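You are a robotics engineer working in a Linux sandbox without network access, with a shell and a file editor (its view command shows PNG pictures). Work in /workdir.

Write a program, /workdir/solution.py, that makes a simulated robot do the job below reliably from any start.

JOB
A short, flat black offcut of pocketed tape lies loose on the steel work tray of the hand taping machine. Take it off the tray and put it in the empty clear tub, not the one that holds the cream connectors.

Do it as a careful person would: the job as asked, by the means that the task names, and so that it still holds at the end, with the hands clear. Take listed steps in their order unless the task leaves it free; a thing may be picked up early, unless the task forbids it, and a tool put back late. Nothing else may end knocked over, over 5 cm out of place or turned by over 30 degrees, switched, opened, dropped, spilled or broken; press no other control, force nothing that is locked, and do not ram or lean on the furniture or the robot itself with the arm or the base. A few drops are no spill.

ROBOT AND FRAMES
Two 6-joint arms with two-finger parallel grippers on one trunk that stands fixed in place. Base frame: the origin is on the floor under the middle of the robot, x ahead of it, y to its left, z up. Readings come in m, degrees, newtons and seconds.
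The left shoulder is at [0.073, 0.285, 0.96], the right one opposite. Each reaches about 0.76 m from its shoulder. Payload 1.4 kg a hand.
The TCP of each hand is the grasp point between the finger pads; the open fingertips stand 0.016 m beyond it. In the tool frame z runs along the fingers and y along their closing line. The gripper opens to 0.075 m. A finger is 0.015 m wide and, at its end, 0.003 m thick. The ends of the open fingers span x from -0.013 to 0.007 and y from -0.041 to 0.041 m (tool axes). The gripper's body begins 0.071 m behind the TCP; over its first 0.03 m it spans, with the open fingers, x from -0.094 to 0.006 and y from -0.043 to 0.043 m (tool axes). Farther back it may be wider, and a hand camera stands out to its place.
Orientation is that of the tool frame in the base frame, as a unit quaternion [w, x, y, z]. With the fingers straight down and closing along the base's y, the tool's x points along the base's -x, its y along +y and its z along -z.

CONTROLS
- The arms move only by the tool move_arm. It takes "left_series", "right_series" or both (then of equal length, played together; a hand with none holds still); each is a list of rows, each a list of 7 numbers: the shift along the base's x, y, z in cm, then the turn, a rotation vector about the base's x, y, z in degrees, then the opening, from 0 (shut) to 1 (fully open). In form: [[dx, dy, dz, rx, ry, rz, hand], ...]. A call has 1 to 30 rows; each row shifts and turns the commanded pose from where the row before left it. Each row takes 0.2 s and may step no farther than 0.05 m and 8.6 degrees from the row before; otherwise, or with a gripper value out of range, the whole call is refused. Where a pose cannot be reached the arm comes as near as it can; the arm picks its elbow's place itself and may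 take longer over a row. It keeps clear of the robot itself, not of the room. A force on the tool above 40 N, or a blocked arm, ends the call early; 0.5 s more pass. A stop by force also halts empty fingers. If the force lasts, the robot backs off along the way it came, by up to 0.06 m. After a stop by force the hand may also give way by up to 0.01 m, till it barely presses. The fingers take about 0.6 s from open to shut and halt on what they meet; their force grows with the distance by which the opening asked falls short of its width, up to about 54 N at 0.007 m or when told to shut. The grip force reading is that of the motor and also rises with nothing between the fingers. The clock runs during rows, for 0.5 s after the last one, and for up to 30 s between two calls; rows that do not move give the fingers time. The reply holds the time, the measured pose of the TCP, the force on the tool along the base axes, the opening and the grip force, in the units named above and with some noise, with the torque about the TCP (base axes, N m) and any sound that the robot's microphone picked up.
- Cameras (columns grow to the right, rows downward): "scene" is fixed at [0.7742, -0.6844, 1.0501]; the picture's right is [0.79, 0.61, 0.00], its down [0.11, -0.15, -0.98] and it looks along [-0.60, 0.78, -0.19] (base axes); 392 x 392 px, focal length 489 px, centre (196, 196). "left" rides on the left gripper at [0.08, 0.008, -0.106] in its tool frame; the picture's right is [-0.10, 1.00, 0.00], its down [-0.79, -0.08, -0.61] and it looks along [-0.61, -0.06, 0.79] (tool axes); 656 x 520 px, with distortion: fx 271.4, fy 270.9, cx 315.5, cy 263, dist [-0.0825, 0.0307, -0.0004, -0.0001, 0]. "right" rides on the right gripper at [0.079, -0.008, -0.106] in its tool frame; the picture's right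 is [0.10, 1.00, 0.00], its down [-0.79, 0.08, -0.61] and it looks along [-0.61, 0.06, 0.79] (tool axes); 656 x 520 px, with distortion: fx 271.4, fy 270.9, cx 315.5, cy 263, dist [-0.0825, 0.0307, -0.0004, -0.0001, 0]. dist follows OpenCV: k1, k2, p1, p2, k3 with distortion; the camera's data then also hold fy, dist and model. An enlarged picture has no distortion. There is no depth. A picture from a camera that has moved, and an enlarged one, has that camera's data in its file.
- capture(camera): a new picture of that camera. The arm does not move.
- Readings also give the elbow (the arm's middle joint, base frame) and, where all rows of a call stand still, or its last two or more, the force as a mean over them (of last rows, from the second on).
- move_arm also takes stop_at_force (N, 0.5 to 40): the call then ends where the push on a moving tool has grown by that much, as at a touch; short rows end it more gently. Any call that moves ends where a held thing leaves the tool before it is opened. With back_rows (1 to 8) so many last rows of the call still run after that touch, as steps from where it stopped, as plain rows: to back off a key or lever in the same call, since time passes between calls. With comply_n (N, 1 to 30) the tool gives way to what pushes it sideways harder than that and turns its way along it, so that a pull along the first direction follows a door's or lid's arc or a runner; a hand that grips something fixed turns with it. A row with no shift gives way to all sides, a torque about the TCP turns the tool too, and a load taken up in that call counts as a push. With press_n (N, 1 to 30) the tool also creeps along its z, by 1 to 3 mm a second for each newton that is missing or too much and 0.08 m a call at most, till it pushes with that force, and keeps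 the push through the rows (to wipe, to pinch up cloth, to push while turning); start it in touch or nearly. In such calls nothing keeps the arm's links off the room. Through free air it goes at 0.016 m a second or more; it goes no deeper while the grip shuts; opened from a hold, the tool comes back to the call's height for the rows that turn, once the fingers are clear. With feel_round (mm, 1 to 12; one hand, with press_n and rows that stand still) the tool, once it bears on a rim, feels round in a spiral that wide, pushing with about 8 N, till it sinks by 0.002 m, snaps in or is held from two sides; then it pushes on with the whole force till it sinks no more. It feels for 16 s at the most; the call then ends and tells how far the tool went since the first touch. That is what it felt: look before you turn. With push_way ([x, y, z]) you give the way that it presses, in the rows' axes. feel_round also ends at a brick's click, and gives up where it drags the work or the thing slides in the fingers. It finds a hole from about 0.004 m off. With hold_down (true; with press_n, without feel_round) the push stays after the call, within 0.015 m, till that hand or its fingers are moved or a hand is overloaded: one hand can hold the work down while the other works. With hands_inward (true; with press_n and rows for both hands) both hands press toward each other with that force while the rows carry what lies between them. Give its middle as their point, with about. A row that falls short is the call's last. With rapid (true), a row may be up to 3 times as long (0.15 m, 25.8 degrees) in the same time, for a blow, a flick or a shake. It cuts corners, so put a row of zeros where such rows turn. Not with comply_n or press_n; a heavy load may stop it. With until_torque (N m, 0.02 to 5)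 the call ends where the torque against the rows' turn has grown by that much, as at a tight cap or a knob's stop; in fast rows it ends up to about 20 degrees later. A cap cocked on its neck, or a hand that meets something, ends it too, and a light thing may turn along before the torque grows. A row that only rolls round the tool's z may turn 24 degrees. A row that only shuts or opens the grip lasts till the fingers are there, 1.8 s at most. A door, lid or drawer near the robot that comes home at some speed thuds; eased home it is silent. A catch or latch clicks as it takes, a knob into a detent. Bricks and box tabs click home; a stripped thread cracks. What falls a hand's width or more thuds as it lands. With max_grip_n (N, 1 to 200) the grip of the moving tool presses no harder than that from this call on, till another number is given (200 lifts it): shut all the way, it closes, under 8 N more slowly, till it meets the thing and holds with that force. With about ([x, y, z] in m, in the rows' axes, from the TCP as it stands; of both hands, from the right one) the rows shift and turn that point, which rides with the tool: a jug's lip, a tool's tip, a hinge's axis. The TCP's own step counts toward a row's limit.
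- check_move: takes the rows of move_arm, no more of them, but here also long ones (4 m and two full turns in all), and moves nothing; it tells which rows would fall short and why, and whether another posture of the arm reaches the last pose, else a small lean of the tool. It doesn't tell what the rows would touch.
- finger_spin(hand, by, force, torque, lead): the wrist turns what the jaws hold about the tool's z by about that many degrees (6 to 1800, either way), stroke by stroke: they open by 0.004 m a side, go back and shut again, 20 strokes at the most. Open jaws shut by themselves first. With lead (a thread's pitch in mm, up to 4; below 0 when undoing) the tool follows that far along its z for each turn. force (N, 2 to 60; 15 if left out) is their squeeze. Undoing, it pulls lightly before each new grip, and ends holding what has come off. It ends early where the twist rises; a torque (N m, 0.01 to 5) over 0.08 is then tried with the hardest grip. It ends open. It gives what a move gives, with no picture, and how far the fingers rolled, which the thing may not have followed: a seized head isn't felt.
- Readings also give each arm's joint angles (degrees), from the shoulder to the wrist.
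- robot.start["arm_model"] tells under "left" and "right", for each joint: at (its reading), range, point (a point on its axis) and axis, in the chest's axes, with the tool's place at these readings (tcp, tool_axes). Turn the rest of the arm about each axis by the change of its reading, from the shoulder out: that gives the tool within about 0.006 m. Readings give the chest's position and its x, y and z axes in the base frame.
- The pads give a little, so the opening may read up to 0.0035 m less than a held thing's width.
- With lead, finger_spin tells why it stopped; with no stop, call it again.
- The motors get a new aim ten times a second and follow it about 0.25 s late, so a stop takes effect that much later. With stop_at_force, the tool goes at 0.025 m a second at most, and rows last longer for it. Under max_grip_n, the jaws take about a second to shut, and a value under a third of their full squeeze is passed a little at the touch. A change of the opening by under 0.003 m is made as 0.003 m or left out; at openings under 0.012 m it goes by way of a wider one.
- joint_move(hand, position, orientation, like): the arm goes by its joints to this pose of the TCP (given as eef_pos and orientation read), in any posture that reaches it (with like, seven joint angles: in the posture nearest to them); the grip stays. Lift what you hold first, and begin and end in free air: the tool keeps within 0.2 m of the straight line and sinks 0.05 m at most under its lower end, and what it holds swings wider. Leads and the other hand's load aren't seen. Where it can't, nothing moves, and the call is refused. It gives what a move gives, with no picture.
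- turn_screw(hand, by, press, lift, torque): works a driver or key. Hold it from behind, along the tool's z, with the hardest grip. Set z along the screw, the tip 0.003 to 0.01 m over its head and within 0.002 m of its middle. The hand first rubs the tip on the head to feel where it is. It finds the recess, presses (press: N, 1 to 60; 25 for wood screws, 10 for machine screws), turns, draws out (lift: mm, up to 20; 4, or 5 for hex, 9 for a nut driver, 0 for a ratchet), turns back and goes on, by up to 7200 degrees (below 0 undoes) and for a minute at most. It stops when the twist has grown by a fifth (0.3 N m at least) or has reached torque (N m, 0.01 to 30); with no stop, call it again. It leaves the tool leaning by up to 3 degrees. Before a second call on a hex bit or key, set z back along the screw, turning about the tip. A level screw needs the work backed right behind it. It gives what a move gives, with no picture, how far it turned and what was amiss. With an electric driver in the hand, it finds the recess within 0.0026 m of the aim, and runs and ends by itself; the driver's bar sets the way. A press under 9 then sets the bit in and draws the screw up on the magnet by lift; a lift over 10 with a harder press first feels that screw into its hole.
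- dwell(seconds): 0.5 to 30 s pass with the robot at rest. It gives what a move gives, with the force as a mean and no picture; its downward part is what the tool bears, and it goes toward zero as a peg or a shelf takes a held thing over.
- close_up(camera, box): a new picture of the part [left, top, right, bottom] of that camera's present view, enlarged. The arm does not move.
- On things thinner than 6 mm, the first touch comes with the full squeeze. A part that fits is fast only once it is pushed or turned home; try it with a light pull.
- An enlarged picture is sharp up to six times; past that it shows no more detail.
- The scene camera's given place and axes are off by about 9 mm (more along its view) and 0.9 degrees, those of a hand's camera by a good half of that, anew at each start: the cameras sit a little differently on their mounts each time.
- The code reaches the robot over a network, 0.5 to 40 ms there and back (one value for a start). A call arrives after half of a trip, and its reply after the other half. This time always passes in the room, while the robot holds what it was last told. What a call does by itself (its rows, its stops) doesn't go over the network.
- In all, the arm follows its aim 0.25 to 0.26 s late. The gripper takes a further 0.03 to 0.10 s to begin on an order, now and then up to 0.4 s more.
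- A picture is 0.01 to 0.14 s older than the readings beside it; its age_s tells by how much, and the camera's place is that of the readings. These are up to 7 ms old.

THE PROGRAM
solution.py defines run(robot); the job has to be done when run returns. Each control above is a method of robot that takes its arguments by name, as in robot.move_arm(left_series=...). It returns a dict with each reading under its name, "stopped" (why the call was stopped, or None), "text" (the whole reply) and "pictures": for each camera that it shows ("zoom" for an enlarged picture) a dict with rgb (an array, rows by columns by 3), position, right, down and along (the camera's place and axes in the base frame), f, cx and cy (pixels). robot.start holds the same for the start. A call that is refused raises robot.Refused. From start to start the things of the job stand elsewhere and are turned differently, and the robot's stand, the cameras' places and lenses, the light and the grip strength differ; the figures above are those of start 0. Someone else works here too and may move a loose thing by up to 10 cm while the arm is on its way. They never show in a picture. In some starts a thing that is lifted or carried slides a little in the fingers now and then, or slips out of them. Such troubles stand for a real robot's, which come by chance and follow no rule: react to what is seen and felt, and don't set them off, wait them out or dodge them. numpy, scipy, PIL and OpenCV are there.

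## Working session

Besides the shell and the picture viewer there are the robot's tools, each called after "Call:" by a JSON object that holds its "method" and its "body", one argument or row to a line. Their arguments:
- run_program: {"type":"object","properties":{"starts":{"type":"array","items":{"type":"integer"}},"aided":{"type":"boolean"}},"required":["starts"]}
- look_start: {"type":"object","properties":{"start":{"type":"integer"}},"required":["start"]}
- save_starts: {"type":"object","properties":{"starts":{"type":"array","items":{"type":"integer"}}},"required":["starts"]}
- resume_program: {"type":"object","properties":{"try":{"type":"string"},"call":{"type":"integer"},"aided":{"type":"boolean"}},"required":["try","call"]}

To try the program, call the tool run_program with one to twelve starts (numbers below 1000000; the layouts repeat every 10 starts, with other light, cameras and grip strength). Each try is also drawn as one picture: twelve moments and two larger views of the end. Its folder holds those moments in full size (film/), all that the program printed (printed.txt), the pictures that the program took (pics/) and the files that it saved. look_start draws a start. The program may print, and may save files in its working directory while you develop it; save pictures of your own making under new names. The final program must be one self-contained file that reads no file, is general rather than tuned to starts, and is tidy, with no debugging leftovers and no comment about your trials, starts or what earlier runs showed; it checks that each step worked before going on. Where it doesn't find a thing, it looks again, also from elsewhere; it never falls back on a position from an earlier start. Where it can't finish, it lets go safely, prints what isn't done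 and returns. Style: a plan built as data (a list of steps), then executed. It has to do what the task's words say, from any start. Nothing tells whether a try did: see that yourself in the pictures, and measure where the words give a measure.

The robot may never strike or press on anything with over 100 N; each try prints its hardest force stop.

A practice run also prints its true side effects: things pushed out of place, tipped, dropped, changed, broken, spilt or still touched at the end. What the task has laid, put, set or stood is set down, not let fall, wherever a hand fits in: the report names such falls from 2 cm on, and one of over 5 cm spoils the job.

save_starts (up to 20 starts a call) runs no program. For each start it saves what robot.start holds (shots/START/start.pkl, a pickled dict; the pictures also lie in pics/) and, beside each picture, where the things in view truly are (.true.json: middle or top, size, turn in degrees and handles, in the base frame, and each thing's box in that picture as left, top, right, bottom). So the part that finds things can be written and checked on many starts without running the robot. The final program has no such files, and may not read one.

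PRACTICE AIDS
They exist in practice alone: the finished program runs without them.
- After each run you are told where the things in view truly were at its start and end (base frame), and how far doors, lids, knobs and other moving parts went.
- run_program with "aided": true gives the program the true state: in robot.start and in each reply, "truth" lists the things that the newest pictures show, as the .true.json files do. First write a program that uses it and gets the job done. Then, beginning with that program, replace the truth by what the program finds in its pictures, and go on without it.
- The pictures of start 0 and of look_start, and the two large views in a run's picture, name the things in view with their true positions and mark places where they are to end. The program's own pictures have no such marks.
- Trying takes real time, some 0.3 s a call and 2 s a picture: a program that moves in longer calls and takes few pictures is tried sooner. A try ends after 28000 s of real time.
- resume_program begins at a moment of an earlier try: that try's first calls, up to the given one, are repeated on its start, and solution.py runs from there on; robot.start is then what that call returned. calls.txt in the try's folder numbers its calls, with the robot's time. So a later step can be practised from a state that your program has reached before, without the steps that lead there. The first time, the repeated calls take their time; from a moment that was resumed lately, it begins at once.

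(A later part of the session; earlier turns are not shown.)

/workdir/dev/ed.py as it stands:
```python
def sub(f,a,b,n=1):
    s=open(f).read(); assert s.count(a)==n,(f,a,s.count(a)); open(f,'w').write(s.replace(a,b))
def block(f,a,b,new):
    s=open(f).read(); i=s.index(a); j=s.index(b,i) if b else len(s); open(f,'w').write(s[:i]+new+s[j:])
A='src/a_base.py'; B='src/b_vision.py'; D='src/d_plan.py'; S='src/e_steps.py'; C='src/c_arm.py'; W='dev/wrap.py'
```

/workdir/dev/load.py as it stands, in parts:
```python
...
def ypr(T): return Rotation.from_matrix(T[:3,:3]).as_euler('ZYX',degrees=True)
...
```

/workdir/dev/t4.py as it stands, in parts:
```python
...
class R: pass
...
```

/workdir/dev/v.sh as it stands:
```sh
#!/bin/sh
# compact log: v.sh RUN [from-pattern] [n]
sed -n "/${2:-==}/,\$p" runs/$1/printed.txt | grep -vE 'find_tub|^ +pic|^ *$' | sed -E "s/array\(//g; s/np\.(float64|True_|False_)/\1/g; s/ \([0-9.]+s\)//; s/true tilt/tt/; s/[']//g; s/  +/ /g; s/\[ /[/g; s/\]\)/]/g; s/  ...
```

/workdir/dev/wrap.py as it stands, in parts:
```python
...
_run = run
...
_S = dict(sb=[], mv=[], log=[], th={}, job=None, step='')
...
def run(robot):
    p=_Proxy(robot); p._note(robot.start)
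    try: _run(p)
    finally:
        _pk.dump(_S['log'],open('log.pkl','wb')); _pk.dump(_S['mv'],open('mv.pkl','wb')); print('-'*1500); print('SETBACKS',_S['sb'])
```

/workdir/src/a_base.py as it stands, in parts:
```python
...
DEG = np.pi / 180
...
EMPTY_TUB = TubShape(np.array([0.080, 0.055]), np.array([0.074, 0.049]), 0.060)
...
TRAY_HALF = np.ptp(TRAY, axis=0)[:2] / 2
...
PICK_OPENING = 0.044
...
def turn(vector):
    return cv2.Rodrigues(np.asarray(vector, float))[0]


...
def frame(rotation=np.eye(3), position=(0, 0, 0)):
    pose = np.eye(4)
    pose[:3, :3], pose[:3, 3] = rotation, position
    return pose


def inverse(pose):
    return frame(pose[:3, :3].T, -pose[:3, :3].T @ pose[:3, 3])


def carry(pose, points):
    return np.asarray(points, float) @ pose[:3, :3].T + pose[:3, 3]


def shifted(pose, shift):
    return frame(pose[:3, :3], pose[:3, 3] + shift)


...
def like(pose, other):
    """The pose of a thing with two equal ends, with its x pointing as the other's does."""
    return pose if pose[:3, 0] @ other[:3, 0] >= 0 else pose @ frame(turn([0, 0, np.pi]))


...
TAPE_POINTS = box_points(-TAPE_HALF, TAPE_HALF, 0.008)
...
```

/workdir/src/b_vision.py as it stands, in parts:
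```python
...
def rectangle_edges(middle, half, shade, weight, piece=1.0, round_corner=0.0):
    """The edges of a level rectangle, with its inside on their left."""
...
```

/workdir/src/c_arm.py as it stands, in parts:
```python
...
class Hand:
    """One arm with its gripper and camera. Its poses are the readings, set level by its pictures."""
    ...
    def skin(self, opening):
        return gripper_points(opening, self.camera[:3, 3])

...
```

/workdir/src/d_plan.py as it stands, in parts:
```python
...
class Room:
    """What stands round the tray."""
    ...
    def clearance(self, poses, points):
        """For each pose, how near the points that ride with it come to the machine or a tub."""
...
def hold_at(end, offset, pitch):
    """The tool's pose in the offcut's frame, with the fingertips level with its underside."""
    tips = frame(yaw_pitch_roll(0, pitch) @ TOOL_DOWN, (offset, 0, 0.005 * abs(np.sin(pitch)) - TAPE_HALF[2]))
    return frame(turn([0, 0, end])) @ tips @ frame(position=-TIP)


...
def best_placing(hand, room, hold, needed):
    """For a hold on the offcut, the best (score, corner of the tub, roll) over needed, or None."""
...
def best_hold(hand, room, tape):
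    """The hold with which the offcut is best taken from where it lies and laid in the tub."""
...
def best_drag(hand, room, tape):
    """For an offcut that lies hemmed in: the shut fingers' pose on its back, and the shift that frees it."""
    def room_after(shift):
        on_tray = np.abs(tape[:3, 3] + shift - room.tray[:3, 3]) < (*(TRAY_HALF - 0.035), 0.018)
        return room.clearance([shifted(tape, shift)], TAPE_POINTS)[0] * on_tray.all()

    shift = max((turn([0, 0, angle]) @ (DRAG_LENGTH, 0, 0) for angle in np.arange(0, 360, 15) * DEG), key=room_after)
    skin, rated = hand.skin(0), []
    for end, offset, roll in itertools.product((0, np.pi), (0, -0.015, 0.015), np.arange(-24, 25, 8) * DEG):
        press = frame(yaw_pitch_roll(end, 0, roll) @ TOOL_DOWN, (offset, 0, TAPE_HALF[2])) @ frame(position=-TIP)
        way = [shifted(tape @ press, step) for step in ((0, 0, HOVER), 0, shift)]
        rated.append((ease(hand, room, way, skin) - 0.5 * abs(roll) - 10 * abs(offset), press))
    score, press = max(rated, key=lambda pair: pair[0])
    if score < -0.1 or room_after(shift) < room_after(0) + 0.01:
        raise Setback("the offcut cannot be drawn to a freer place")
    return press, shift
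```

```bash
cd /workdir; dev/v.sh 017_start74 '== choose' 6 | cut -c1-150;  for r in 74 75 84; do dev/v.sh 017_start$r '== choose' 120 | grep -E -B1 -A0 'GAP|drag|mv r 18'| grep -vE '^--|==|Setback' | cut -c1-130; done; echo; dev/v.sh 017_start76 'GAP' 36 | grep -v find_tape | cut -c1-170; grep -h "stopped" runs/017_start76/printed.txt | cut -c1-500
```

```text
== choose a hold
Setback in choose a hold: hem in
HEM [35. 0. 0.]
 mv r 3 t=16.6 cmd [0. 0. 0.] [0. 0. 0.] pos [439.6 -89. 952.4] F [1.2, 0.4, 1.0] 
 mv r 21 t=21.4 cmd [6.9 -8.7 -123.8] [-26.2 -21.1 86.5] pos [444.4 -97.4 822.4] F [4.1, 3.1, -0.5] 
 find_tape (err[2.5 -4.3 -6.2 0.9 -0.3 0.1] tt 0, 0.69 0.79)
 mv r 7 t=30.0 cmd [2.9 2.3 -18.5] [0.7 -0. -0.1] pos [446.7 -97.2 753.4] F [-2.2, -2.0, 4.3] 
 mv r 18 t=34.1 cmd [35. 0. 0.] [0. 0. 0.] pos [483.9 -94.2 753.1] F [-5.3, -2.1, 2.8] 
GAP [0.2]
 best_drag ([-14.5, 6.5, 17.6], [-180., 0., -156.], [-38.6, -10.4, 0. ])
 mv r 8 t=66.7 cmd [-0.8 -1.2 -21.2] [-0. 0.2 -0.2] pos [486.3 -108.6 752.5] F [-2.4, -0.9, 3.5] 
 mv r 18 t=70.9 cmd [-38.6 -10.4 0. ] [0. 0. 0.] pos [477.4 -108.3 749.5] F [3.1, 1.4, 5.0] 
GAP [17.9]
 mv r 3 t=16.6 cmd [0. 0. 0.] [0. 0. 0.] pos [441.1 -36.2 954.1] F [-2.4, -1.7, -0.9] 
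 mv r 18 t=20.7 cmd [19.2 -41.4 -122.6] [-33.6 -19.7 68.4] pos [458.7 -79.9 823.5] F [3.9, 3.0, -0.9] 
 mv r 8 t=27.9 cmd [-0.1 -1.1 -20.5] [-0. 0. -0.2] pos [457. -74.4 758.7] F [-0.1, -0.1, 4.0] 
 mv r 18 t=32.0 cmd [40. 0. 0.] [0. 0. 0.] pos [496.2 -74. 758.7] F [-5.3, -2.5, 4.3] 
GAP [4.4]
 best_drag ([0.5, 4.4, 18.4], [180., 0., -164.], [-38.6, 10.4, 0. ])
 mv r 8 t=63.8 cmd [-4.5 -5.1 -31.2] [-1.1 1.2 -0.1] pos [499.9 -73.6 759.4] F [-2.7, -3.3, 2.0] 
 mv r 18 t=67.9 cmd [-38.6 10.4 0. ] [0. 0. 0.] pos [493.1 -68. 757. ] F [4.7, 0.8, 5.6] 
GAP [23.7]
 best_drag ([0.5, 2.2, 18.8], [180., 0., -172.], [-34.6, 20. , 0. ])
 mv r 7 t=98.6 cmd [0.4 -2.4 -21.8] [0. 0. -0.4] pos [479.1 -72.6 757.9] F [-0.4, -0.3, 3.4] 
 mv r 18 t=102.8 cmd [-34.6 20. 0. ] [0. 0. 0.] pos [468.1 -61.8 756.8] F [5.3, 0.6, 5.4] 
GAP [41.7]
 mv r 7 t=30.1 cmd [-2.1 -0.4 -20.9] [-0.1 0.2 -0. ] pos [446.1 -96.5 753.4] F [-1.0, -1.2, 3.4] 
 mv r 18 t=34.2 cmd [36. 0. 0.] [0. 0. 0.] pos [482.4 -94.7 752.5] F [-4.4, -2.4, 3.9] 
GAP [1.7]
 best_drag ([-14.5, 6.5, 17.6], [-180., 0., -156.], [-34.6, -20. , 0. ])
 mv r 7 t=65.5 cmd [0.2 -1.4 -20.1] [0.2 0.1 -0.3] pos [481.7 -109.3 752.8] F [-1.2, -0.9, 3.2] 
 mv r 18 t=69.6 cmd [-34.6 -20. 0. ] [0. 0. 0.] pos [478.9 -112.7 749.9] F [2.4, 2.5, 5.0] 
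GAP [14.5]

GAP [7.9]
 best_hold ([-38.8, 0. , 13.5], [0., 6., 180.])
== approach the offcut
 mv r 26 t=54.1 cmd [-3.7 41.3 -135.8] [-1. 6. 116.7] pos [434.7 -53.1 833.7] F [0.9, -1.1, 1.5] 
== line up over the offcut
 see_tape_again (tip in tape, [-36.9, -8.3, 75.1], cam, [-8.6, 2.2, 5.7], float64(0.69))
 mv r 5 t=56.0 cmd [5.8 4.7 -19. ] [0.4 0.1 0.8] pos [436.7 -50.9 811. ] F [-4.2, -2.7, 0.9] 
 mv r 5 t=57.6 cmd [4.9 3.4 -20.4] [0.5 0.5 0.6] pos [440.7 -45.4 790.9] F [-4.6, -3.2, -0.1] 
 see_tape_again (tip in tape, [-41.5, 1.2, 32.8], cam, [-8.6, 2.2, 5.7], float64(0.69))
 mv r 4 t=59.3 cmd [-1.8 -3.7 -17.4] [-0.8 0.1 -0.3] pos [441.7 -45.2 776.3] F [-2.1, -1.2, 0.8] 
 see_tape_again (tip in tape, [-39.9, 2.8, 19.9], cam, [-9.7, 2.3, 7.9], float64(0.73))
== grip the offcut
 mv r 10 t=62.3 cmd [-4.3 -0.5 -31.1] [-0.4 0.2 -0.1] pos [439.6 -45.4 754.9] F [1.1, 0.8, 5.9] 
 mv r 4 t=63.6 cmd [-0.3 -1.2 -4.1] [0.3 0. -0.5] pos [440.2 -46.3 754.7] F [3.4, 2.6, 7.0] 
 mv r 3 t=65.7 cmd [0. 0. 0.] [0. 0. 0.] pos [444.2 -43.9 753.9] F [0.3, -0.6, 5.2] 
== lift the offcut
 mv r 9 t=68.2 cmd [5.1 3.9 84.8] [0.9 -1.1 0. ] pos [438.9 -48.2 804.8] F [-0.6, -0.4, 0.3] stopped in row 7 (right hand): the held thing left the tool; the commanded po
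Setback in lift the offcut: the right arm was stopped: stopped in row 7 (right hand): the held thing left the tool; the commanded pose is now the measured one
 mv r 3 t=69.5 cmd [0. 0. 0.] [0. 0. 0.] pos [438.3 -47.9 805.2] F [-1.7, -1.3, -0.1] 
 mv r 6 t=71.2 cmd [2. 1.5 52.9] [0.4 -0.6 0. ] pos [440.2 -48.1 850.4] F [0.5, 0.5, -2.0] 
== survey the tray
 mv r 26 t=77.0 cmd [-5.5 -47.7 104.1] [2.1 -4.5 -117. ] pos [433.9 -92.9 957. ] F [1.0, 1.8, -0.1] 
 lies_in (False_, low wall 96.1 z 0.1 | high wall 39.1 z 0.1..6.1 | ypr [-162.2 0. 0. ]
== choose a hold
GAP [10.4]
 best_hold ([-37.4, 0. , 13.8], [0., 11., 180.])
== approach the offcut
 mv r 26 t=87.3 cmd [4.8 46.7 -142.5] [6.2 3.4 116.3] pos [442.9 -48.3 826.3] F [-0.6, -0.4, 1.5] 
== line up over the offcut
 see_tape_again (tip in tape, [-33.3, 3. , 70.7], cam, [-9.7, 2.3, 7.9], float64(0.73))
 mv r 7 t=89.5 cmd [-5.1 4.8 -38.3] [-0.2 0.8 1.4] pos [438.2 -43.8 788.2] F [-1.1, -1.5, 0.7] 
      mv r 9 t=68.2 cmd [ 5.1  3.9 84.8] [ 0.9 -1.1  0. ] pos [438.9 -48.2 804.8] F [-0.6, -0.4, 0.3] w 0.0 40.0 stopped in row 7 (right hand): the held thing left the tool; the commanded pose is now the measured one 
Setback in 'lift the offcut': the right arm was stopped: stopped in row 7 (right hand): the held thing left the tool; the commanded pose is now the measured one
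SETBACKS ['hem in', 'the right arm was stopped: stopped in row 7 (right']
```

```bash
cd /workdir; sed -i 's/^HEM=2/HEM=0/' dev/wrap.py; python3 - <<'E'
exec(open('dev/ed.py').read())
w=open(W).read()
w=w.replace("    try: _run(p)\n","    try:\n        with open('log.txt','w') as f, contextlib.redirect_stdout(f): _run(p)\n").replace("print('-'*1500); print('SETBACKS',_S['sb'])","print('SETBACKS',_S['sb'],_S['job'].done)")
open(W,'w').write(w)
v=open('dev/v.sh').read().replace("runs/$1/printed.txt","$(ls runs/$1/log.txt runs/$1/printed.txt 2>/dev/null | head -1)")
open('dev/v.sh','w').write(v)
E
cat > dev/t31.py <<'E'
exec(open('/workdir/dev/t4.py').read().split("if __name")[0])
rng=np.random.default_rng(int(sys.argv[1])); U=rng.uniform
r=R(); r.start=pickle.load(open('shots/0/start.pkl','rb')); h=Hand(r,'right'); h.level=np.eye(3); n=0; sc=[]
t0=time.time()
while time.time()-t0<400:
    b=np.array([rng.choice([.148,.198,.248,.248]),rng.choice([-.14,-.09,-.04,.01]),.722]); room=Room(b)
    room.tub=frame(turn([0,0,U(68,112)*DEG]),(b[0]+U(.28,.335),b[1]+U(-.075,.1),.736))
    room.connector_tub=frame(turn([0,0,-86*DEG]),(b[0]+.242,room.tub[1,3]+U(.21,.28),.736))
    tape=frame(turn([0,0,(U(50,130) if rng.random()<.8 else U(0,180))*DEG]),(b[0]+U(.165,.23),b[1]+U(-.09,.08),.739))
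    ring=carry(np.eye(4),np.array([e.start for e in rectangle_edges((0,0,.06),EMPTY_TUB.rim,0,1,.01,.005)]))
    tub=room.tub; room.tub=None
    ok=room.clearance([tub],ring)[0]>.003; room.tub=tub
    if not ok or room.clearance([tape],TAPE_POINTS)[0]<.012: continue
    n+=1; tag='b%s tub%s %.0f tape%s %.0f'%(b[:2]*1000,(tub[:2,3]-b[:2])*1000,ypr(tub)[0],(tape[:2,3]-b[:2])*1000,ypr(tape)[0])
    try:
        H=best_hold(h,room,tape); g=tape@H; hold=inverse(like(tape,g))@g; s=best_placing(h,room,hold,-1)[0]; sc.append(s)
        if s<.15: print('low %.2f'%s,tag,flush=True)
    except Setback:
        p=max((best_placing(h,room,hold_at(0,o,q*DEG),-1) or [-1])[0] for o in (0,-.02,-.04) for q in(0,11,21))
        try: best_drag(h,room,tape); k='drag'
        except Setback: k='NODRAG'
        print('nohold',k,'%.2f'%p,tag,flush=True)
print(n,np.percentile(sc,[1,5,25,50]).round(2)*100)
E
(OMP_NUM_THREADS=1 timeout 500 python3 -u dev/t31.py 1 > a.txt 2>&1 &  OMP_NUM_THREADS=1 timeout 500 python3 -u dev/t31.py 2 > b.txt 2>&1; wait); tail -qn1 a.txt b.txt; cat a.txt b.txt | cut -d' ' -f1,2 | sed 's/low.*/low/' | sort | uniq -c;  cat a.txt b.txt | grep -E 'low|NODRAG' | head -30
```

```text
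317 [-6. 22. 61. 84.]
321 [ 8. 29. 62. 88.]
      1 317 [-6.
      1 321 [
     15 low
     10 nohold NODRAG
     32 nohold drag
low -0.06 b[248. -40.] tub[287.2  50.3] 93 tape[220.6 -52.4] 123
nohold NODRAG 1.00 b[198. -90.] tub[291.7  58. ] 68 tape[204.6  52.2] 73
low 0.01 b[248.  10.] tub[291.9  -7.2] 73 tape[196.2 -34.8] 87
nohold NODRAG 1.00 b[148. -90.] tub[280.8  30.3] 78 tape[182.8  26.1] 80
nohold NODRAG 1.00 b[ 148. -140.] tub[302.5 -39.1] 80 tape[222.   13.3] 59
low -0.16 b[148. -40.] tub[299.7  -4.6] 91 tape[203.5  61.9] 58
low -0.01 b[248.  10.] tub[317.4  82.6] 97 tape[213.9  -8.1] 74
nohold NODRAG 0.97 b[198. -40.] tub[300.7 -40.3] 92 tape[207.3  24.7] 72
nohold NODRAG 0.76 b[248.  10.] tub[304.8  -7.8] 111 tape[227.1 -52.4] 121
low -0.06 b[198. -40.] tub[294.4  95.7] 96 tape[223.5 -11.9] 175
nohold NODRAG 0.84 b[248. -40.] tub[301.6  64.7] 72 tape[211.   77.3] 68
nohold NODRAG 0.79 b[248.  10.] tub[283.6 -14.6] 92 tape[186.3  14.1] 94
low -0.06 b[248.  10.] tub[290.1 -12.6] 81 tape[202.9  36.5] 56
low -0.15 b[248.  10.] tub[316.1  83.9] 109 tape[185.9  -4.3] 119
low -0.05 b[248.  10.] tub[324.   93.3] 95 tape[202.1  51.2] 81
nohold NODRAG 0.76 b[248. -40.] tub[311.7 -16.4] 110 tape[212.7  35.2] 62
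low 0.08 b[248.  10.] tub[324.8  80.6] 76 tape[225.7 -58.4] 92
low -0.01 b[248.  10.] tub[331.4  83.6] 90 tape[191.3  -4.3] 55
nohold NODRAG 1.00 b[148.  10.] tub[303.8 -41.8] 94 tape[221.8  53.2] 2
low 0.08 b[248. -40.] tub[314.6  79.2] 104 tape[224.5 -38.7] 73
low 0.14 b[248. -40.] tub[327.8  95.8] 93 tape[211.6 -28.6] 93
nohold NODRAG 1.00 b[148. -40.] tub[303.8  12. ] 104 tape[221.7 -35.9] 111
low 0.14 b[148.  10.] tub[294.6  88.8] 80 tape[208.   33.4] 101
low -0.01 b[248.  10.] tub[330.8  80.6] 92 tape[196.4 -15.7] 61
low -0.01 b[248.  10.] tub[328.4  63.2] 96 tape[215.1  10.4] 111
```

```bash
cd /workdir; python3 - <<'E'
exec(open('dev/ed.py').read())
block(D,'    def room_after(shift):','    shift = max(','''    def room_after(shift):
        moved = shifted(tape, shift)
        on_tray = np.all(np.abs(moved - room.tray)[:3, 3] < (*(TRAY_HALF - 0.02), 0.018))
        gripping = room.clearance([moved @ hold_at(end, 0, 0) for end in (0, np.pi)], hand.skin(PICK_OPENING))
        return on_tray * min(gripping.max(), 2 * room.clearance([moved], TAPE_POINTS)[0])

''')
sub(D,"room_after(shift) < room_after(0) + 0.01","room_after(shift) < room_after(0) + 0.003")
E
cat > dev/t32.py <<'E'
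exec(open('/workdir/dev/t4.py').read().split("if __name")[0])
import re
r=R(); r.start=pickle.load(open('shots/0/start.pkl','rb')); h=Hand(r,'right'); h.level=np.eye(3)
for line in open('a.txt').readlines()+open('b.txt').readlines():
    if 'nohold' not in line: continue
    v=[float(x) for x in re.findall(r'-?\d+\.?\d*',line[line.index('b['):])]
    b=np.array([v[0]/1e3,v[1]/1e3,.722]); room=Room(b); room.tub=frame(turn([0,0,v[4]*DEG]),(b[0]+v[2]/1e3,b[1]+v[3]/1e3,.736))
    room.connector_tub=frame(turn([0,0,-86*DEG]),(b[0]+.242,room.tub[1,3]+.25,.736)); tape=frame(turn([0,0,v[7]*DEG]),(b[0]+v[5]/1e3,b[1]+v[6]/1e3,.739))
    out=''
    for k in range(4):
        try: best_hold(h,room,tape); out+='ok'; break
        except Setback: pass
        try: p,s=best_drag(h,room,tape); tape=shifted(tape,.45*s); out+='d'
        except Setback: out+='X '+line; break
    print(out,end=' ',flush=True)
E
timeout 550 python3 dev/t32.py
```

```text
ok ddok dok dok dok dok dok dok dok dok dok dok dok dok ddok dok dok dok ddok dok dok ddok dok dok dok dok dok ok ddok dok ok dok dok dok dok dok dok dok dok dok dok dok 
```

```bash
cd /workdir; cat > build.sh <<'E'
#!/bin/sh
cd /workdir
python3 - "$1" <<'P'
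import glob,sys,ast
parts=[open(f).read().strip('\n') for f in sorted(glob.glob('src/*.py'))]
if sys.argv[1]=='dev': parts.append(open('dev/wrap.py').read().strip('\n'))
s='\n\n\n'.join(parts)+'\n'; ast.parse(s); open('solution.py','w').write(s)
P
wc -l solution.py
E
./build.sh; awk 'length>118{print FILENAME": "FNR": "length}' solution.py; python3 - <<'E'
import ast,re
s=open('/workdir/solution.py').read(); t=ast.parse(s)
names=[n.name for n in ast.walk(t) if isinstance(n,(ast.FunctionDef,ast.ClassDef))]+[x.id for n in t.body if isinstance(n,ast.Assign) for x in n.targets if isinstance(x,ast.Name)]
print([n for n in names if len(re.findall(r'\b'+n+r'\b',s))<2])
E
./build.sh dev
```

```text
1290 solution.py
[]
1389 solution.py
```

Call:
{"method": "run_program", "body": {
  "starts": [60,61,62,63,66,67,69,70,71,72,73,77],
  "aided": true
}}

```text
start 60: the program ran to its end; ended at 369 s after 179 calls; force stops 0; side effects: none; picture: runs/018_start60/film.png
truly, at the start (base frame, m): tape sample middle [0.38, -0.175, 0.739], turned -73.0 degrees; near hand taper reject tub middle [0.492, -0.16, 0.766], turned 96.0 degrees; bent-pin connector middle [0.418, 0.045, 0.747], turned -83.0 degrees; near hand taper feed button middle [0.198, -0.09, 0.718], slid to -0.0 (shut 0.0, open 0.004); bent-pin connector middle [0.418, 0.083, 0.747], turned -84.0 degrees; connector middle [0.413, 0.124, 0.747], turned -84.0 degrees; connector feed tub middle [0.44, 0.105, 0.758], turned -86.0 degrees; bent-pin connector middle [0.469, 0.048, 0.747], turned -95.0 degrees; bent-pin connector middle [0.466, 0.087, 0.747], turned -91.0 degrees; connector middle [0.411, 0.163, 0.747], turned -77.0 degrees; connector middle [0.462, 0.128, 0.747], turned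 -86.0 degrees; connector middle [0.461, 0.166, 0.747], turned -77.0 degrees; near hand taper carrier tape reel middle [0.404, -0.65, 0.75], turned to 0.0 degrees (shut 0.0, open 360.0)
truly, at the end (base frame, m): tape sample middle [0.499, -0.162, 0.762], turned -57.0 degrees; near hand taper reject tub middle [0.5, -0.163, 0.766], turned 93.0 degrees; bent-pin connector middle [0.418, 0.045, 0.747], turned -83.0 degrees; bent-pin connector middle [0.469, 0.048, 0.747], turned -95.0 degrees; bent-pin connector middle [0.418, 0.083, 0.747], turned -84.0 degrees; bent-pin connector middle [0.466, 0.087, 0.747], turned -91.0 degrees; connector feed tub middle [0.44, 0.105, 0.758], turned -86.0 degrees; connector middle [0.413, 0.124, 0.747], turned -84.0 degrees; connector middle [0.462, 0.128, 0.747], turned -86.0 degrees; near hand taper feed button middle [0.198, -0.09, 0.718], slid to -0.0 (shut 0.0, open 0.004); connector middle [0.411, 0.163, 0.747], turned -77.0 degrees; connector middle [0.461, 0.166, 0.747], turned -77.0 degrees
truly, parts that move: near hand taper feed button slides from 0 (shut) to 4 (open) mm: -0 at the start, -0 to -0 on the way, -0 at the end; near hand taper carrier tape reel turns from 0 (shut) to 360 (open) degrees: 0 at the start, 0 to 0 on the way, 0 at the end; near hand taper heat dial turns from 0 (shut) to 210 (open) degrees: 140 at the start, 140 to 140 on the way, 140 at the end; near hand taper power switch turns from -25 (shut) to 25 (open) degrees: 25 at the start, 25 to 25 on the way, 25 at the end
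SETBACKS ['the offcut has moved', 'the tub is no longer where it was', 'the offcut is not seen wholly in the tub', 'something is in the way below the hand', 'the offcut has moved', 'something is in the way below the hand', 'the offcut has moved', 'the offcut has moved', 'the offcut has moved', 'the offcut has moved', 'the offcut is not between the fingers', 'the offcut has moved', 'the offcut has moved'] True

start 61: the program ran to its end; ended at 282 s after 152 calls; force stops 0; side effects: none; picture: runs/018_start61/film.png
truly, at the start (base frame, m): tape sample middle [0.427, -0.08, 0.739], turned 103.0 degrees; near hand taper reject tub middle [0.573, -0.095, 0.766], turned -98.0 degrees; near hand taper feed button middle [0.248, -0.04, 0.718], slid to -0.0 (shut 0.0, open 0.004); bent-pin connector middle [0.468, 0.12, 0.747], turned -83.0 degrees; bent-pin connector middle [0.468, 0.158, 0.747], turned -84.0 degrees; connector middle [0.463, 0.199, 0.747], turned -84.0 degrees; connector feed tub middle [0.49, 0.18, 0.758], turned -86.0 degrees; bent-pin connector middle [0.519, 0.123, 0.747], turned -95.0 degrees; connector middle [0.461, 0.238, 0.747], turned -77.0 degrees; bent-pin connector middle [0.516, 0.162, 0.747], turned -91.0 degrees; connector middle [0.512, 0.203, 0.747], turned -86.0 degrees; connector middle [0.511, 0.241, 0.747], turned -77.0 degrees
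truly, at the end (base frame, m): tape sample middle [0.447, -0.016, 0.739], turned 102.0 degrees; near hand taper reject tub middle [0.573, -0.095, 0.766], turned -98.0 degrees; bent-pin connector middle [0.468, 0.12, 0.747], turned -83.0 degrees; bent-pin connector middle [0.519, 0.123, 0.747], turned -95.0 degrees; bent-pin connector middle [0.468, 0.158, 0.747], turned -84.0 degrees; bent-pin connector middle [0.516, 0.162, 0.747], turned -91.0 degrees; connector feed tub middle [0.49, 0.18, 0.758], turned -86.0 degrees; near hand taper feed button middle [0.248, -0.04, 0.718], slid to -0.0 (shut 0.0, open 0.004); connector middle [0.463, 0.199, 0.747], turned -84.0 degrees; connector middle [0.512, 0.203, 0.747], turned -86.0 degrees; connector middle [0.461, 0.238, 0.747], turned -77.0 degrees; connector middle [0.511, 0.241, 0.747], turned -77.0 degrees
truly, parts that move: near hand taper feed button slides from 0 (shut) to 4 (open) mm: -0 at the start, -0 to -0 on the way, -0 at the end
SETBACKS ['the offcut is no longer where it was', 'the tub is no longer where it was', 'the tub is no longer where it was', 'the tub is no longer where it was', 'the offcut is not seen in the fingers', 'the offcut does not go into the tub in this hold', 'the offcut is not seen in the fingers', 'the tub is no longer where it was', 'the offcut is not seen in the fingers', 'the offcut is not seen in the fingers', 'the offcut does not go into the tub in this hold', 'the offcut is not seen in the fingers', 'the tub is no longer where it was', 'the tub is no longer where it was'] False

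start 62: the program ran to its end; ended at 70 s after 37 calls; force stops 0; side effects: none; picture: runs/018_start62/film.png
truly, at the start (base frame, m): tape sample middle [0.445, -0.024, 0.739], turned -64.0 degrees; near hand taper reject tub middle [0.58, 0.024, 0.766], turned 101.0 degrees; bent-pin connector middle [0.468, 0.189, 0.747], turned -83.0 degrees; near hand taper feed button middle [0.248, -0.04, 0.718], slid to -0.0 (shut 0.0, open 0.004); bent-pin connector middle [0.468, 0.227, 0.747], turned -84.0 degrees; connector middle [0.463, 0.268, 0.747], turned -84.0 degrees; bent-pin connector middle [0.519, 0.192, 0.747], turned -95.0 degrees; connector feed tub middle [0.49, 0.249, 0.758], turned -86.0 degrees; bent-pin connector middle [0.516, 0.231, 0.747], turned -91.0 degrees; connector middle [0.461, 0.307, 0.747], turned -77.0 degrees; connector middle [0.512, 0.272, 0.747], turned -86.0 degrees; connector middle [0.511, 0.31, 0.747], turned -77.0 degrees
truly, at the end (base frame, m): tape sample middle [0.58, 0.027, 0.762], turned 130.0 degrees; near hand taper reject tub middle [0.578, 0.028, 0.766], turned 101.0 degrees; bent-pin connector middle [0.468, 0.189, 0.747], turned -83.0 degrees; near hand taper feed button middle [0.248, -0.04, 0.718], slid to -0.0 (shut 0.0, open 0.004); bent-pin connector middle [0.519, 0.192, 0.747], turned -95.0 degrees; bent-pin connector middle [0.468, 0.227, 0.747], turned -84.0 degrees; bent-pin connector middle [0.516, 0.231, 0.747], turned -91.0 degrees; connector middle [0.463, 0.268, 0.747], turned -84.0 degrees; connector feed tub middle [0.49, 0.249, 0.758], turned -86.0 degrees; connector middle [0.461, 0.307, 0.747], turned -77.0 degrees; connector middle [0.512, 0.272, 0.747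], turned -86.0 degrees; connector middle [0.511, 0.31, 0.747], turned -77.0 degrees
truly, parts that move: near hand taper feed button slides from 0 (shut) to 4 (open) mm: -0 at the start, -0 to -0 on the way, -0 at the end
SETBACKS [] True

start 63: the program ran to its end; ended at 79 s after 44 calls; force stops 0; side effects: none; picture: runs/018_start63/film.png
truly, at the start (base frame, m): tape sample middle [0.432, -0.013, 0.739], turned 59.0 degrees; near hand taper reject tub middle [0.575, -0.046, 0.766], turned -93.0 degrees; bent-pin connector middle [0.468, 0.119, 0.747], turned -83.0 degrees; bent-pin connector middle [0.468, 0.157, 0.747], turned -84.0 degrees; near hand taper feed button middle [0.248, -0.04, 0.718], slid to -0.0 (shut 0.0, open 0.004); connector middle [0.463, 0.198, 0.747], turned -84.0 degrees; connector feed tub middle [0.49, 0.179, 0.758], turned -86.0 degrees; connector middle [0.461, 0.237, 0.747], turned -77.0 degrees; bent-pin connector middle [0.519, 0.122, 0.747], turned -95.0 degrees; bent-pin connector middle [0.516, 0.161, 0.747], turned -91.0 degrees; connector middle [0.512, 0.202, 0.747], turned -86.0 degrees; connector middle [0.511, 0.24, 0.747], turned -77.0 degrees
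truly, at the end (base frame, m): tape sample middle [0.574, -0.049, 0.762], turned 57.0 degrees; near hand taper reject tub middle [0.572, -0.05, 0.766], turned -93.0 degrees; bent-pin connector middle [0.468, 0.119, 0.747], turned -83.0 degrees; bent-pin connector middle [0.519, 0.122, 0.747], turned -95.0 degrees; bent-pin connector middle [0.468, 0.157, 0.747], turned -84.0 degrees; bent-pin connector middle [0.516, 0.161, 0.747], turned -91.0 degrees; connector feed tub middle [0.49, 0.179, 0.758], turned -86.0 degrees; near hand taper feed button middle [0.248, -0.04, 0.718], slid to -0.0 (shut 0.0, open 0.004); connector middle [0.463, 0.198, 0.747], turned -84.0 degrees; connector middle [0.512, 0.202, 0.747], turned -86.0 degrees; connector middle [0.461, 0.237, 0.747], turned -77.0 degrees; connector middle [0.511, 0.24, 0.747], turned -77.0 degrees
truly, parts that move: near hand taper feed button slides from 0 (shut) to 4 (open) mm: -0 at the start, -0 to -0 on the way, -0 at the end
SETBACKS ['the offcut is no longer where it was'] True

start 66: the program ran to its end; ended at 63 s after 36 calls; force stops 0; side effects: none; picture: runs/018_start66/film.png
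truly, at the start (base frame, m): tape sample middle [0.429, -0.084, 0.739], turned -63.0 degrees; near hand taper reject tub middle [0.556, -0.096, 0.766], turned -80.0 degrees; near hand taper feed button middle [0.248, -0.09, 0.718], slid to -0.0 (shut 0.0, open 0.004); bent-pin connector middle [0.468, 0.062, 0.747], turned -83.0 degrees; bent-pin connector middle [0.468, 0.1, 0.747], turned -84.0 degrees; connector middle [0.463, 0.141, 0.747], turned -84.0 degrees; connector middle [0.461, 0.18, 0.747], turned -77.0 degrees; connector feed tub middle [0.49, 0.122, 0.758], turned -86.0 degrees; bent-pin connector middle [0.519, 0.065, 0.747], turned -95.0 degrees; bent-pin connector middle [0.516, 0.104, 0.747], turned -91.0 degrees; connector middle [0.512, 0.145, 0.747], turned -86.0 degrees; connector middle [0.511, 0.183, 0.747], turned -77.0 degrees
truly, at the end (base frame, m): tape sample middle [0.556, -0.099, 0.762], turned -109.0 degrees; near hand taper reject tub middle [0.555, -0.101, 0.766], turned -80.0 degrees; bent-pin connector middle [0.468, 0.062, 0.747], turned -83.0 degrees; bent-pin connector middle [0.519, 0.065, 0.747], turned -95.0 degrees; bent-pin connector middle [0.468, 0.1, 0.747], turned -84.0 degrees; bent-pin connector middle [0.516, 0.104, 0.747], turned -91.0 degrees; connector feed tub middle [0.49, 0.122, 0.758], turned -86.0 degrees; near hand taper feed button middle [0.248, -0.09, 0.718], slid to -0.0 (shut 0.0, open 0.004); connector middle [0.463, 0.141, 0.747], turned -84.0 degrees; connector middle [0.512, 0.145, 0.747], turned -86.0 degrees; connector middle [0.461, 0.18, 0.747], turned -77.0 degrees; connector middle [0.511, 0.183, 0.747], turned -77.0 degrees; near hand taper sealing head middle [0.33, 0.58, 0.774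], slid to -0.0 (shut 0.0, open 0.011)
truly, parts that move: near hand taper feed button slides from 0 (shut) to 4 (open) mm: -0 at the start, -0 to -0 on the way, -0 at the end; near hand taper power switch turns from -25 (shut) to 25 (open) degrees: 25 at the start, 25 to 25 on the way, 25 at the end; near hand taper sealing head slides from 0 (shut) to 11 (open) mm: -0 at the start, -0 to -0 on the way, -0 at the end
SETBACKS [] True

start 67: the program ran to its end; ended at 67 s after 38 calls; force stops 0; side effects: none; picture: runs/018_start67/film.png
truly, at the start (base frame, m): tape sample middle [0.381, -0.021, 0.739], turned -62.0 degrees; near hand taper reject tub middle [0.525, -0.048, 0.766], turned -93.0 degrees; near hand taper feed button middle [0.198, -0.09, 0.718], slid to -0.0 (shut 0.0, open 0.004); bent-pin connector middle [0.418, 0.117, 0.747], turned -83.0 degrees; bent-pin connector middle [0.418, 0.155, 0.747], turned -84.0 degrees; connector middle [0.413, 0.196, 0.747], turned -84.0 degrees; connector feed tub middle [0.44, 0.177, 0.758], turned -86.0 degrees; connector middle [0.411, 0.235, 0.747], turned -77.0 degrees; bent-pin connector middle [0.469, 0.12, 0.747], turned -95.0 degrees; bent-pin connector middle [0.466, 0.159, 0.747], turned -91.0 degrees; connector middle [0.462, 0.2, 0.747], turned -86.0 degrees; connector middle [0.461, 0.238, 0.747], turned -77.0 degrees
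truly, at the end (base frame, m): tape sample middle [0.525, -0.05, 0.762], turned 58.0 degrees; near hand taper reject tub middle [0.523, -0.051, 0.766], turned -93.0 degrees; bent-pin connector middle [0.418, 0.117, 0.747], turned -83.0 degrees; bent-pin connector middle [0.469, 0.12, 0.747], turned -95.0 degrees; near hand taper feed button middle [0.198, -0.09, 0.718], slid to -0.0 (shut 0.0, open 0.004); connector middle [0.411, 0.235, 0.747], turned -77.0 degrees; bent-pin connector middle [0.418, 0.155, 0.747], turned -84.0 degrees; connector middle [0.413, 0.196, 0.747], turned -84.0 degrees; bent-pin connector middle [0.466, 0.159, 0.747], turned -91.0 degrees; connector feed tub middle [0.44, 0.177, 0.758], turned -86.0 degrees; connector middle [0.461, 0.238, 0.747], turned -77.0 degrees; connector middle [0.462, 0.2, 0.747], turned -86.0 degrees; near hand taper sealing head middle [0.28, 0.58, 0.774], slid to -0.0 (shut 0.0, open 0.011); near hand taper power switch middle [0.467, 0.58, 0.915], turned to 25.0 degrees (shut -25.0, open 25.0); near hand taper heat dial middle [0.469, 0.57, 0.825], turned to 140.0 degrees (shut 0.0, open 210.0)
truly, parts that move: near hand taper feed button slides from 0 (shut) to 4 (open) mm: -0 at the start, -0 to -0 on the way, -0 at the end; near hand taper sealing head slides from 0 (shut) to 11 (open) mm: -0 at the start, -0 to -0 on the way, -0 at the end; near hand taper heat dial turns from 0 (shut) to 210 (open) degrees: 140 at the start, 140 to 140 on the way, 140 at the end; near hand taper power switch turns from -25 (shut) to 25 (open) degrees: 25 at the start, 25 to 25 on the way, 25 at the end
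SETBACKS [] True

start 69: the program ran to its end; ended at 66 s after 34 calls; force stops 0; side effects: none; picture: runs/018_start69/film.png
truly, at the start (base frame, m): tape sample middle [0.371, -0.092, 0.739], turned -72.0 degrees; near hand taper reject tub middle [0.516, -0.057, 0.766], turned -108.0 degrees; bent-pin connector middle [0.418, 0.142, 0.747], turned -83.0 degrees; bent-pin connector middle [0.418, 0.18, 0.747], turned -84.0 degrees; near hand taper feed button middle [0.198, -0.09, 0.718], slid to -0.0 (shut 0.0, open 0.004); connector middle [0.413, 0.221, 0.747], turned -84.0 degrees; bent-pin connector middle [0.469, 0.145, 0.747], turned -95.0 degrees; connector feed tub middle [0.44, 0.202, 0.758], turned -86.0 degrees; bent-pin connector middle [0.466, 0.184, 0.747], turned -91.0 degrees; connector middle [0.411, 0.26, 0.747], turned -77.0 degrees; connector middle [0.462, 0.225, 0.747], turned -86.0 degrees; connector middle [0.461, 0.263, 0.747], turned -77.0 degrees
truly, at the end (base frame, m): tape sample middle [0.518, -0.06, 0.762], turned 102.0 degrees; near hand taper reject tub middle [0.519, -0.061, 0.766], turned -108.0 degrees; near hand taper feed button middle [0.198, -0.09, 0.718], slid to -0.0 (shut 0.0, open 0.004); bent-pin connector middle [0.418, 0.142, 0.747], turned -83.0 degrees; connector middle [0.411, 0.26, 0.747], turned -77.0 degrees; connector middle [0.413, 0.221, 0.747], turned -84.0 degrees; bent-pin connector middle [0.469, 0.145, 0.747], turned -95.0 degrees; bent-pin connector middle [0.418, 0.18, 0.747], turned -84.0 degrees; connector feed tub middle [0.44, 0.202, 0.758], turned -86.0 degrees; bent-pin connector middle [0.466, 0.184, 0.747], turned -91.0 degrees; connector middle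 [0.461, 0.263, 0.747], turned -77.0 degrees; connector middle [0.462, 0.225, 0.747], turned -86.0 degrees
truly, parts that move: near hand taper feed button slides from 0 (shut) to 4 (open) mm: -0 at the start, -0 to -0 on the way, -0 at the end
SETBACKS [] True

start 70: the program ran to its end; ended at 58 s after 33 calls; force stops 0; side effects: none; picture: runs/018_start70/film.png
truly, at the start (base frame, m): tape sample middle [0.38, -0.175, 0.739], turned -73.0 degrees; near hand taper reject tub middle [0.492, -0.16, 0.766], turned 96.0 degrees; bent-pin connector middle [0.418, 0.045, 0.747], turned -83.0 degrees; bent-pin connector middle [0.418, 0.083, 0.747], turned -84.0 degrees; near hand taper feed button middle [0.198, -0.09, 0.718], slid to -0.0 (shut 0.0, open 0.004); connector middle [0.413, 0.124, 0.747], turned -84.0 degrees; connector feed tub middle [0.44, 0.105, 0.758], turned -86.0 degrees; bent-pin connector middle [0.469, 0.048, 0.747], turned -95.0 degrees; connector middle [0.411, 0.163, 0.747], turned -77.0 degrees; bent-pin connector middle [0.466, 0.087, 0.747], turned -91.0 degrees; connector middle [0.462, 0.128, 0.747], turned -86.0 degrees; connector middle [0.461, 0.166, 0.747], turned -77.0 degrees; near hand taper carrier tape reel middle [0.404, -0.65, 0.75], turned to 0.0 degrees (shut 0.0, open 360.0)
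truly, at the end (base frame, m): tape sample middle [0.485, -0.16, 0.762], turned -53.0 degrees; near hand taper reject tub middle [0.484, -0.159, 0.766], turned 98.0 degrees; bent-pin connector middle [0.418, 0.045, 0.747], turned -83.0 degrees; bent-pin connector middle [0.469, 0.048, 0.747], turned -95.0 degrees; bent-pin connector middle [0.418, 0.083, 0.747], turned -84.0 degrees; bent-pin connector middle [0.466, 0.087, 0.747], turned -91.0 degrees; connector feed tub middle [0.44, 0.105, 0.758], turned -86.0 degrees; near hand taper feed button middle [0.198, -0.09, 0.718], slid to -0.0 (shut 0.0, open 0.004); connector middle [0.413, 0.124, 0.747], turned -84.0 degrees; connector middle [0.462, 0.128, 0.747], turned -86.0 degrees; connector middle [0.411, 0.163, 0.747], turned -77.0 degrees; connector middle [0.461, 0.166, 0.747], turned -77.0 degrees; near hand taper heat dial middle [0.469, 0.57, 0.825], turned to 140.0 degrees (shut 0.0, open 210.0)
truly, parts that move: near hand taper feed button slides from 0 (shut) to 4 (open) mm: -0 at the start, -0 to -0 on the way, -0 at the end; near hand taper carrier tape reel turns from 0 (shut) to 360 (open) degrees: 0 at the start, 0 to 0 on the way, 0 at the end; near hand taper heat dial turns from 0 (shut) to 210 (open) degrees: 140 at the start, 140 to 140 on the way, 140 at the end
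SETBACKS [] True

start 71: the program ran to its end; ended at 85 s after 46 calls; force stops 0; side effects: none; picture: runs/018_start71/film.png
truly, at the start (base frame, m): tape sample middle [0.427, -0.08, 0.739], turned 103.0 degrees; near hand taper reject tub middle [0.573, -0.095, 0.766], turned -98.0 degrees; near hand taper feed button middle [0.248, -0.04, 0.718], slid to -0.0 (shut 0.0, open 0.004); bent-pin connector middle [0.468, 0.12, 0.747], turned -83.0 degrees; bent-pin connector middle [0.468, 0.158, 0.747], turned -84.0 degrees; connector middle [0.463, 0.199, 0.747], turned -84.0 degrees; connector feed tub middle [0.49, 0.18, 0.758], turned -86.0 degrees; bent-pin connector middle [0.519, 0.123, 0.747], turned -95.0 degrees; connector middle [0.461, 0.238, 0.747], turned -77.0 degrees; bent-pin connector middle [0.516, 0.162, 0.747], turned -91.0 degrees; connector middle [0.512, 0.203, 0.747], turned -86.0 degrees; connector middle [0.511, 0.241, 0.747], turned -77.0 degrees
truly, at the end (base frame, m): tape sample middle [0.572, -0.098, 0.762], turned 52.0 degrees; near hand taper reject tub middle [0.571, -0.099, 0.766], turned -98.0 degrees; bent-pin connector middle [0.468, 0.12, 0.747], turned -83.0 degrees; bent-pin connector middle [0.519, 0.123, 0.747], turned -95.0 degrees; bent-pin connector middle [0.468, 0.158, 0.747], turned -84.0 degrees; bent-pin connector middle [0.516, 0.162, 0.747], turned -91.0 degrees; connector feed tub middle [0.49, 0.18, 0.758], turned -86.0 degrees; near hand taper feed button middle [0.248, -0.04, 0.718], slid to -0.0 (shut 0.0, open 0.004); connector middle [0.463, 0.199, 0.747], turned -84.0 degrees; connector middle [0.512, 0.203, 0.747], turned -86.0 degrees; connector middle [0.461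, 0.238, 0.747], turned -77.0 degrees; connector middle [0.511, 0.241, 0.747], turned -77.0 degrees
truly, parts that move: near hand taper feed button slides from 0 (shut) to 4 (open) mm: -0 at the start, -0 to -0 on the way, -0 at the end
SETBACKS ['the offcut has moved'] True

start 72: the program ran to its end; ended at 70 s after 38 calls; force stops 0; side effects: none; picture: runs/018_start72/film.png
truly, at the start (base frame, m): tape sample middle [0.445, -0.024, 0.739], turned -64.0 degrees; near hand taper reject tub middle [0.58, 0.024, 0.766], turned 101.0 degrees; near hand taper feed button middle [0.248, -0.04, 0.718], slid to -0.0 (shut 0.0, open 0.004); bent-pin connector middle [0.468, 0.189, 0.747], turned -83.0 degrees; bent-pin connector middle [0.468, 0.227, 0.747], turned -84.0 degrees; connector middle [0.463, 0.268, 0.747], turned -84.0 degrees; connector feed tub middle [0.49, 0.249, 0.758], turned -86.0 degrees; bent-pin connector middle [0.519, 0.192, 0.747], turned -95.0 degrees; connector middle [0.461, 0.307, 0.747], turned -77.0 degrees; bent-pin connector middle [0.516, 0.231, 0.747], turned -91.0 degrees; connector middle [0.512, 0.272, 0.747], turned -86.0 degrees; connector middle [0.511, 0.31, 0.747], turned -77.0 degrees
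truly, at the end (base frame, m): tape sample middle [0.579, 0.022, 0.762], turned 71.0 degrees; near hand taper reject tub middle [0.578, 0.02, 0.766], turned 101.0 degrees; near hand taper feed button middle [0.248, -0.04, 0.718], slid to -0.0 (shut 0.0, open 0.004); bent-pin connector middle [0.468, 0.189, 0.747], turned -83.0 degrees; bent-pin connector middle [0.519, 0.192, 0.747], turned -95.0 degrees; bent-pin connector middle [0.468, 0.227, 0.747], turned -84.0 degrees; connector middle [0.463, 0.268, 0.747], turned -84.0 degrees; connector middle [0.461, 0.307, 0.747], turned -77.0 degrees; bent-pin connector middle [0.516, 0.231, 0.747], turned -91.0 degrees; connector feed tub middle [0.49, 0.249, 0.758], turned -86.0 degrees; connector middle [0.512, 0.272, 0.747], turned -86.0 degrees; connector middle [0.511, 0.31, 0.747], turned -77.0 degrees
truly, parts that move: near hand taper feed button slides from 0 (shut) to 4 (open) mm: -0 at the start, -0 to -0 on the way, -0 at the end
SETBACKS [] True

start 73: the program ran to its end; ended at 65 s after 38 calls; force stops 0; side effects: none; picture: runs/018_start73/film.png
truly, at the start (base frame, m): tape sample middle [0.432, -0.013, 0.739], turned 59.0 degrees; near hand taper reject tub middle [0.575, -0.046, 0.766], turned -93.0 degrees; near hand taper feed button middle [0.248, -0.04, 0.718], slid to -0.0 (shut 0.0, open 0.004); bent-pin connector middle [0.468, 0.119, 0.747], turned -83.0 degrees; bent-pin connector middle [0.468, 0.157, 0.747], turned -84.0 degrees; connector middle [0.463, 0.198, 0.747], turned -84.0 degrees; connector feed tub middle [0.49, 0.179, 0.758], turned -86.0 degrees; connector middle [0.461, 0.237, 0.747], turned -77.0 degrees; bent-pin connector middle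 [0.519, 0.122, 0.747], turned -95.0 degrees; bent-pin connector middle [0.516, 0.161, 0.747], turned -91.0 degrees; connector middle [0.512, 0.202, 0.747], turned -86.0 degrees; connector middle [0.511, 0.24, 0.747], turned -77.0 degrees
truly, at the end (base frame, m): tape sample middle [0.574, -0.048, 0.762], turned 58.0 degrees; near hand taper reject tub middle [0.572, -0.05, 0.766], turned -93.0 degrees; bent-pin connector middle [0.468, 0.119, 0.747], turned -83.0 degrees; bent-pin connector middle [0.519, 0.122, 0.747], turned -95.0 degrees; bent-pin connector middle [0.468, 0.157, 0.747], turned -84.0 degrees; bent-pin connector middle [0.516, 0.161, 0.747], turned -91.0 degrees; connector feed tub middle [0.49, 0.179, 0.758], turned -86.0 degrees; near hand taper feed button middle [0.248, -0.04, 0.718], slid to -0.0 (shut 0.0, open 0.004); connector middle [0.463, 0.198, 0.747], turned -84.0 degrees; connector middle [0.512, 0.202, 0.747], turned -86.0 degrees; connector middle [0.461, 0.237, 0.747], turned -77.0 degrees; connector middle [0.511, 0.24, 0.747], turned -77.0 degrees
truly, parts that move: near hand taper feed button slides from 0 (shut) to 4 (open) mm: -0 at the start, -0 to -0 on the way, -0 at the end
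SETBACKS [] True

start 77: the program ran to its end; ended at 87 s after 48 calls; force stops 0; side effects: none; picture: runs/018_start77/film.png
truly, at the start (base frame, m): tape sample middle [0.381, -0.021, 0.739], turned -62.0 degrees; near hand taper reject tub middle [0.525, -0.048, 0.766], turned -93.0 degrees; bent-pin connector middle [0.418, 0.117, 0.747], turned -83.0 degrees; near hand taper feed button middle [0.198, -0.09, 0.718], slid to -0.0 (shut 0.0, open 0.004); bent-pin connector middle [0.418, 0.155, 0.747], turned -84.0 degrees; connector middle [0.413, 0.196, 0.747], turned -84.0 degrees; connector feed tub middle [0.44, 0.177, 0.758], turned -86.0 degrees; connector middle [0.411, 0.235, 0.747], turned -77.0 degrees; bent-pin connector middle [0.469, 0.12, 0.747], turned -95.0 degrees; bent-pin connector middle [0.466, 0.159, 0.747], turned -91.0 degrees; connector middle [0.462, 0.2, 0.747], turned -86.0 degrees; connector middle [0.461, 0.238, 0.747], turned -77.0 degrees
truly, at the end (base frame, m): tape sample middle [0.531, -0.051, 0.762], turned -61.0 degrees; near hand taper reject tub middle [0.532, -0.053, 0.766], turned -91.0 degrees; bent-pin connector middle [0.418, 0.117, 0.747], turned -83.0 degrees; near hand taper feed button middle [0.198, -0.09, 0.718], slid to -0.0 (shut 0.0, open 0.004); bent-pin connector middle [0.469, 0.12, 0.747], turned -95.0 degrees; connector middle [0.411, 0.235, 0.747], turned -77.0 degrees; bent-pin connector middle [0.418, 0.155, 0.747], turned -84.0 degrees; connector middle [0.413, 0.196, 0.747], turned -84.0 degrees; bent-pin connector middle [0.466, 0.159, 0.747], turned -91.0 degrees; connector feed tub middle [0.44, 0.177, 0.758], turned -86.0 degrees; connector middle [0.461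, 0.238, 0.747], turned -77.0 degrees; connector middle [0.462, 0.2, 0.747], turned -86.0 degrees; near hand taper sealing head middle [0.28, 0.58, 0.774], slid to -0.0 (shut 0.0, open 0.011)
truly, parts that move: near hand taper feed button slides from 0 (shut) to 4 (open) mm: -0 at the start, -0 to -0 on the way, -0 at the end; near hand taper sealing head slides from 0 (shut) to 11 (open) mm: -0 at the start, -0 to -0 on the way, -0 at the end
SETBACKS ['the offcut has moved'] True
```

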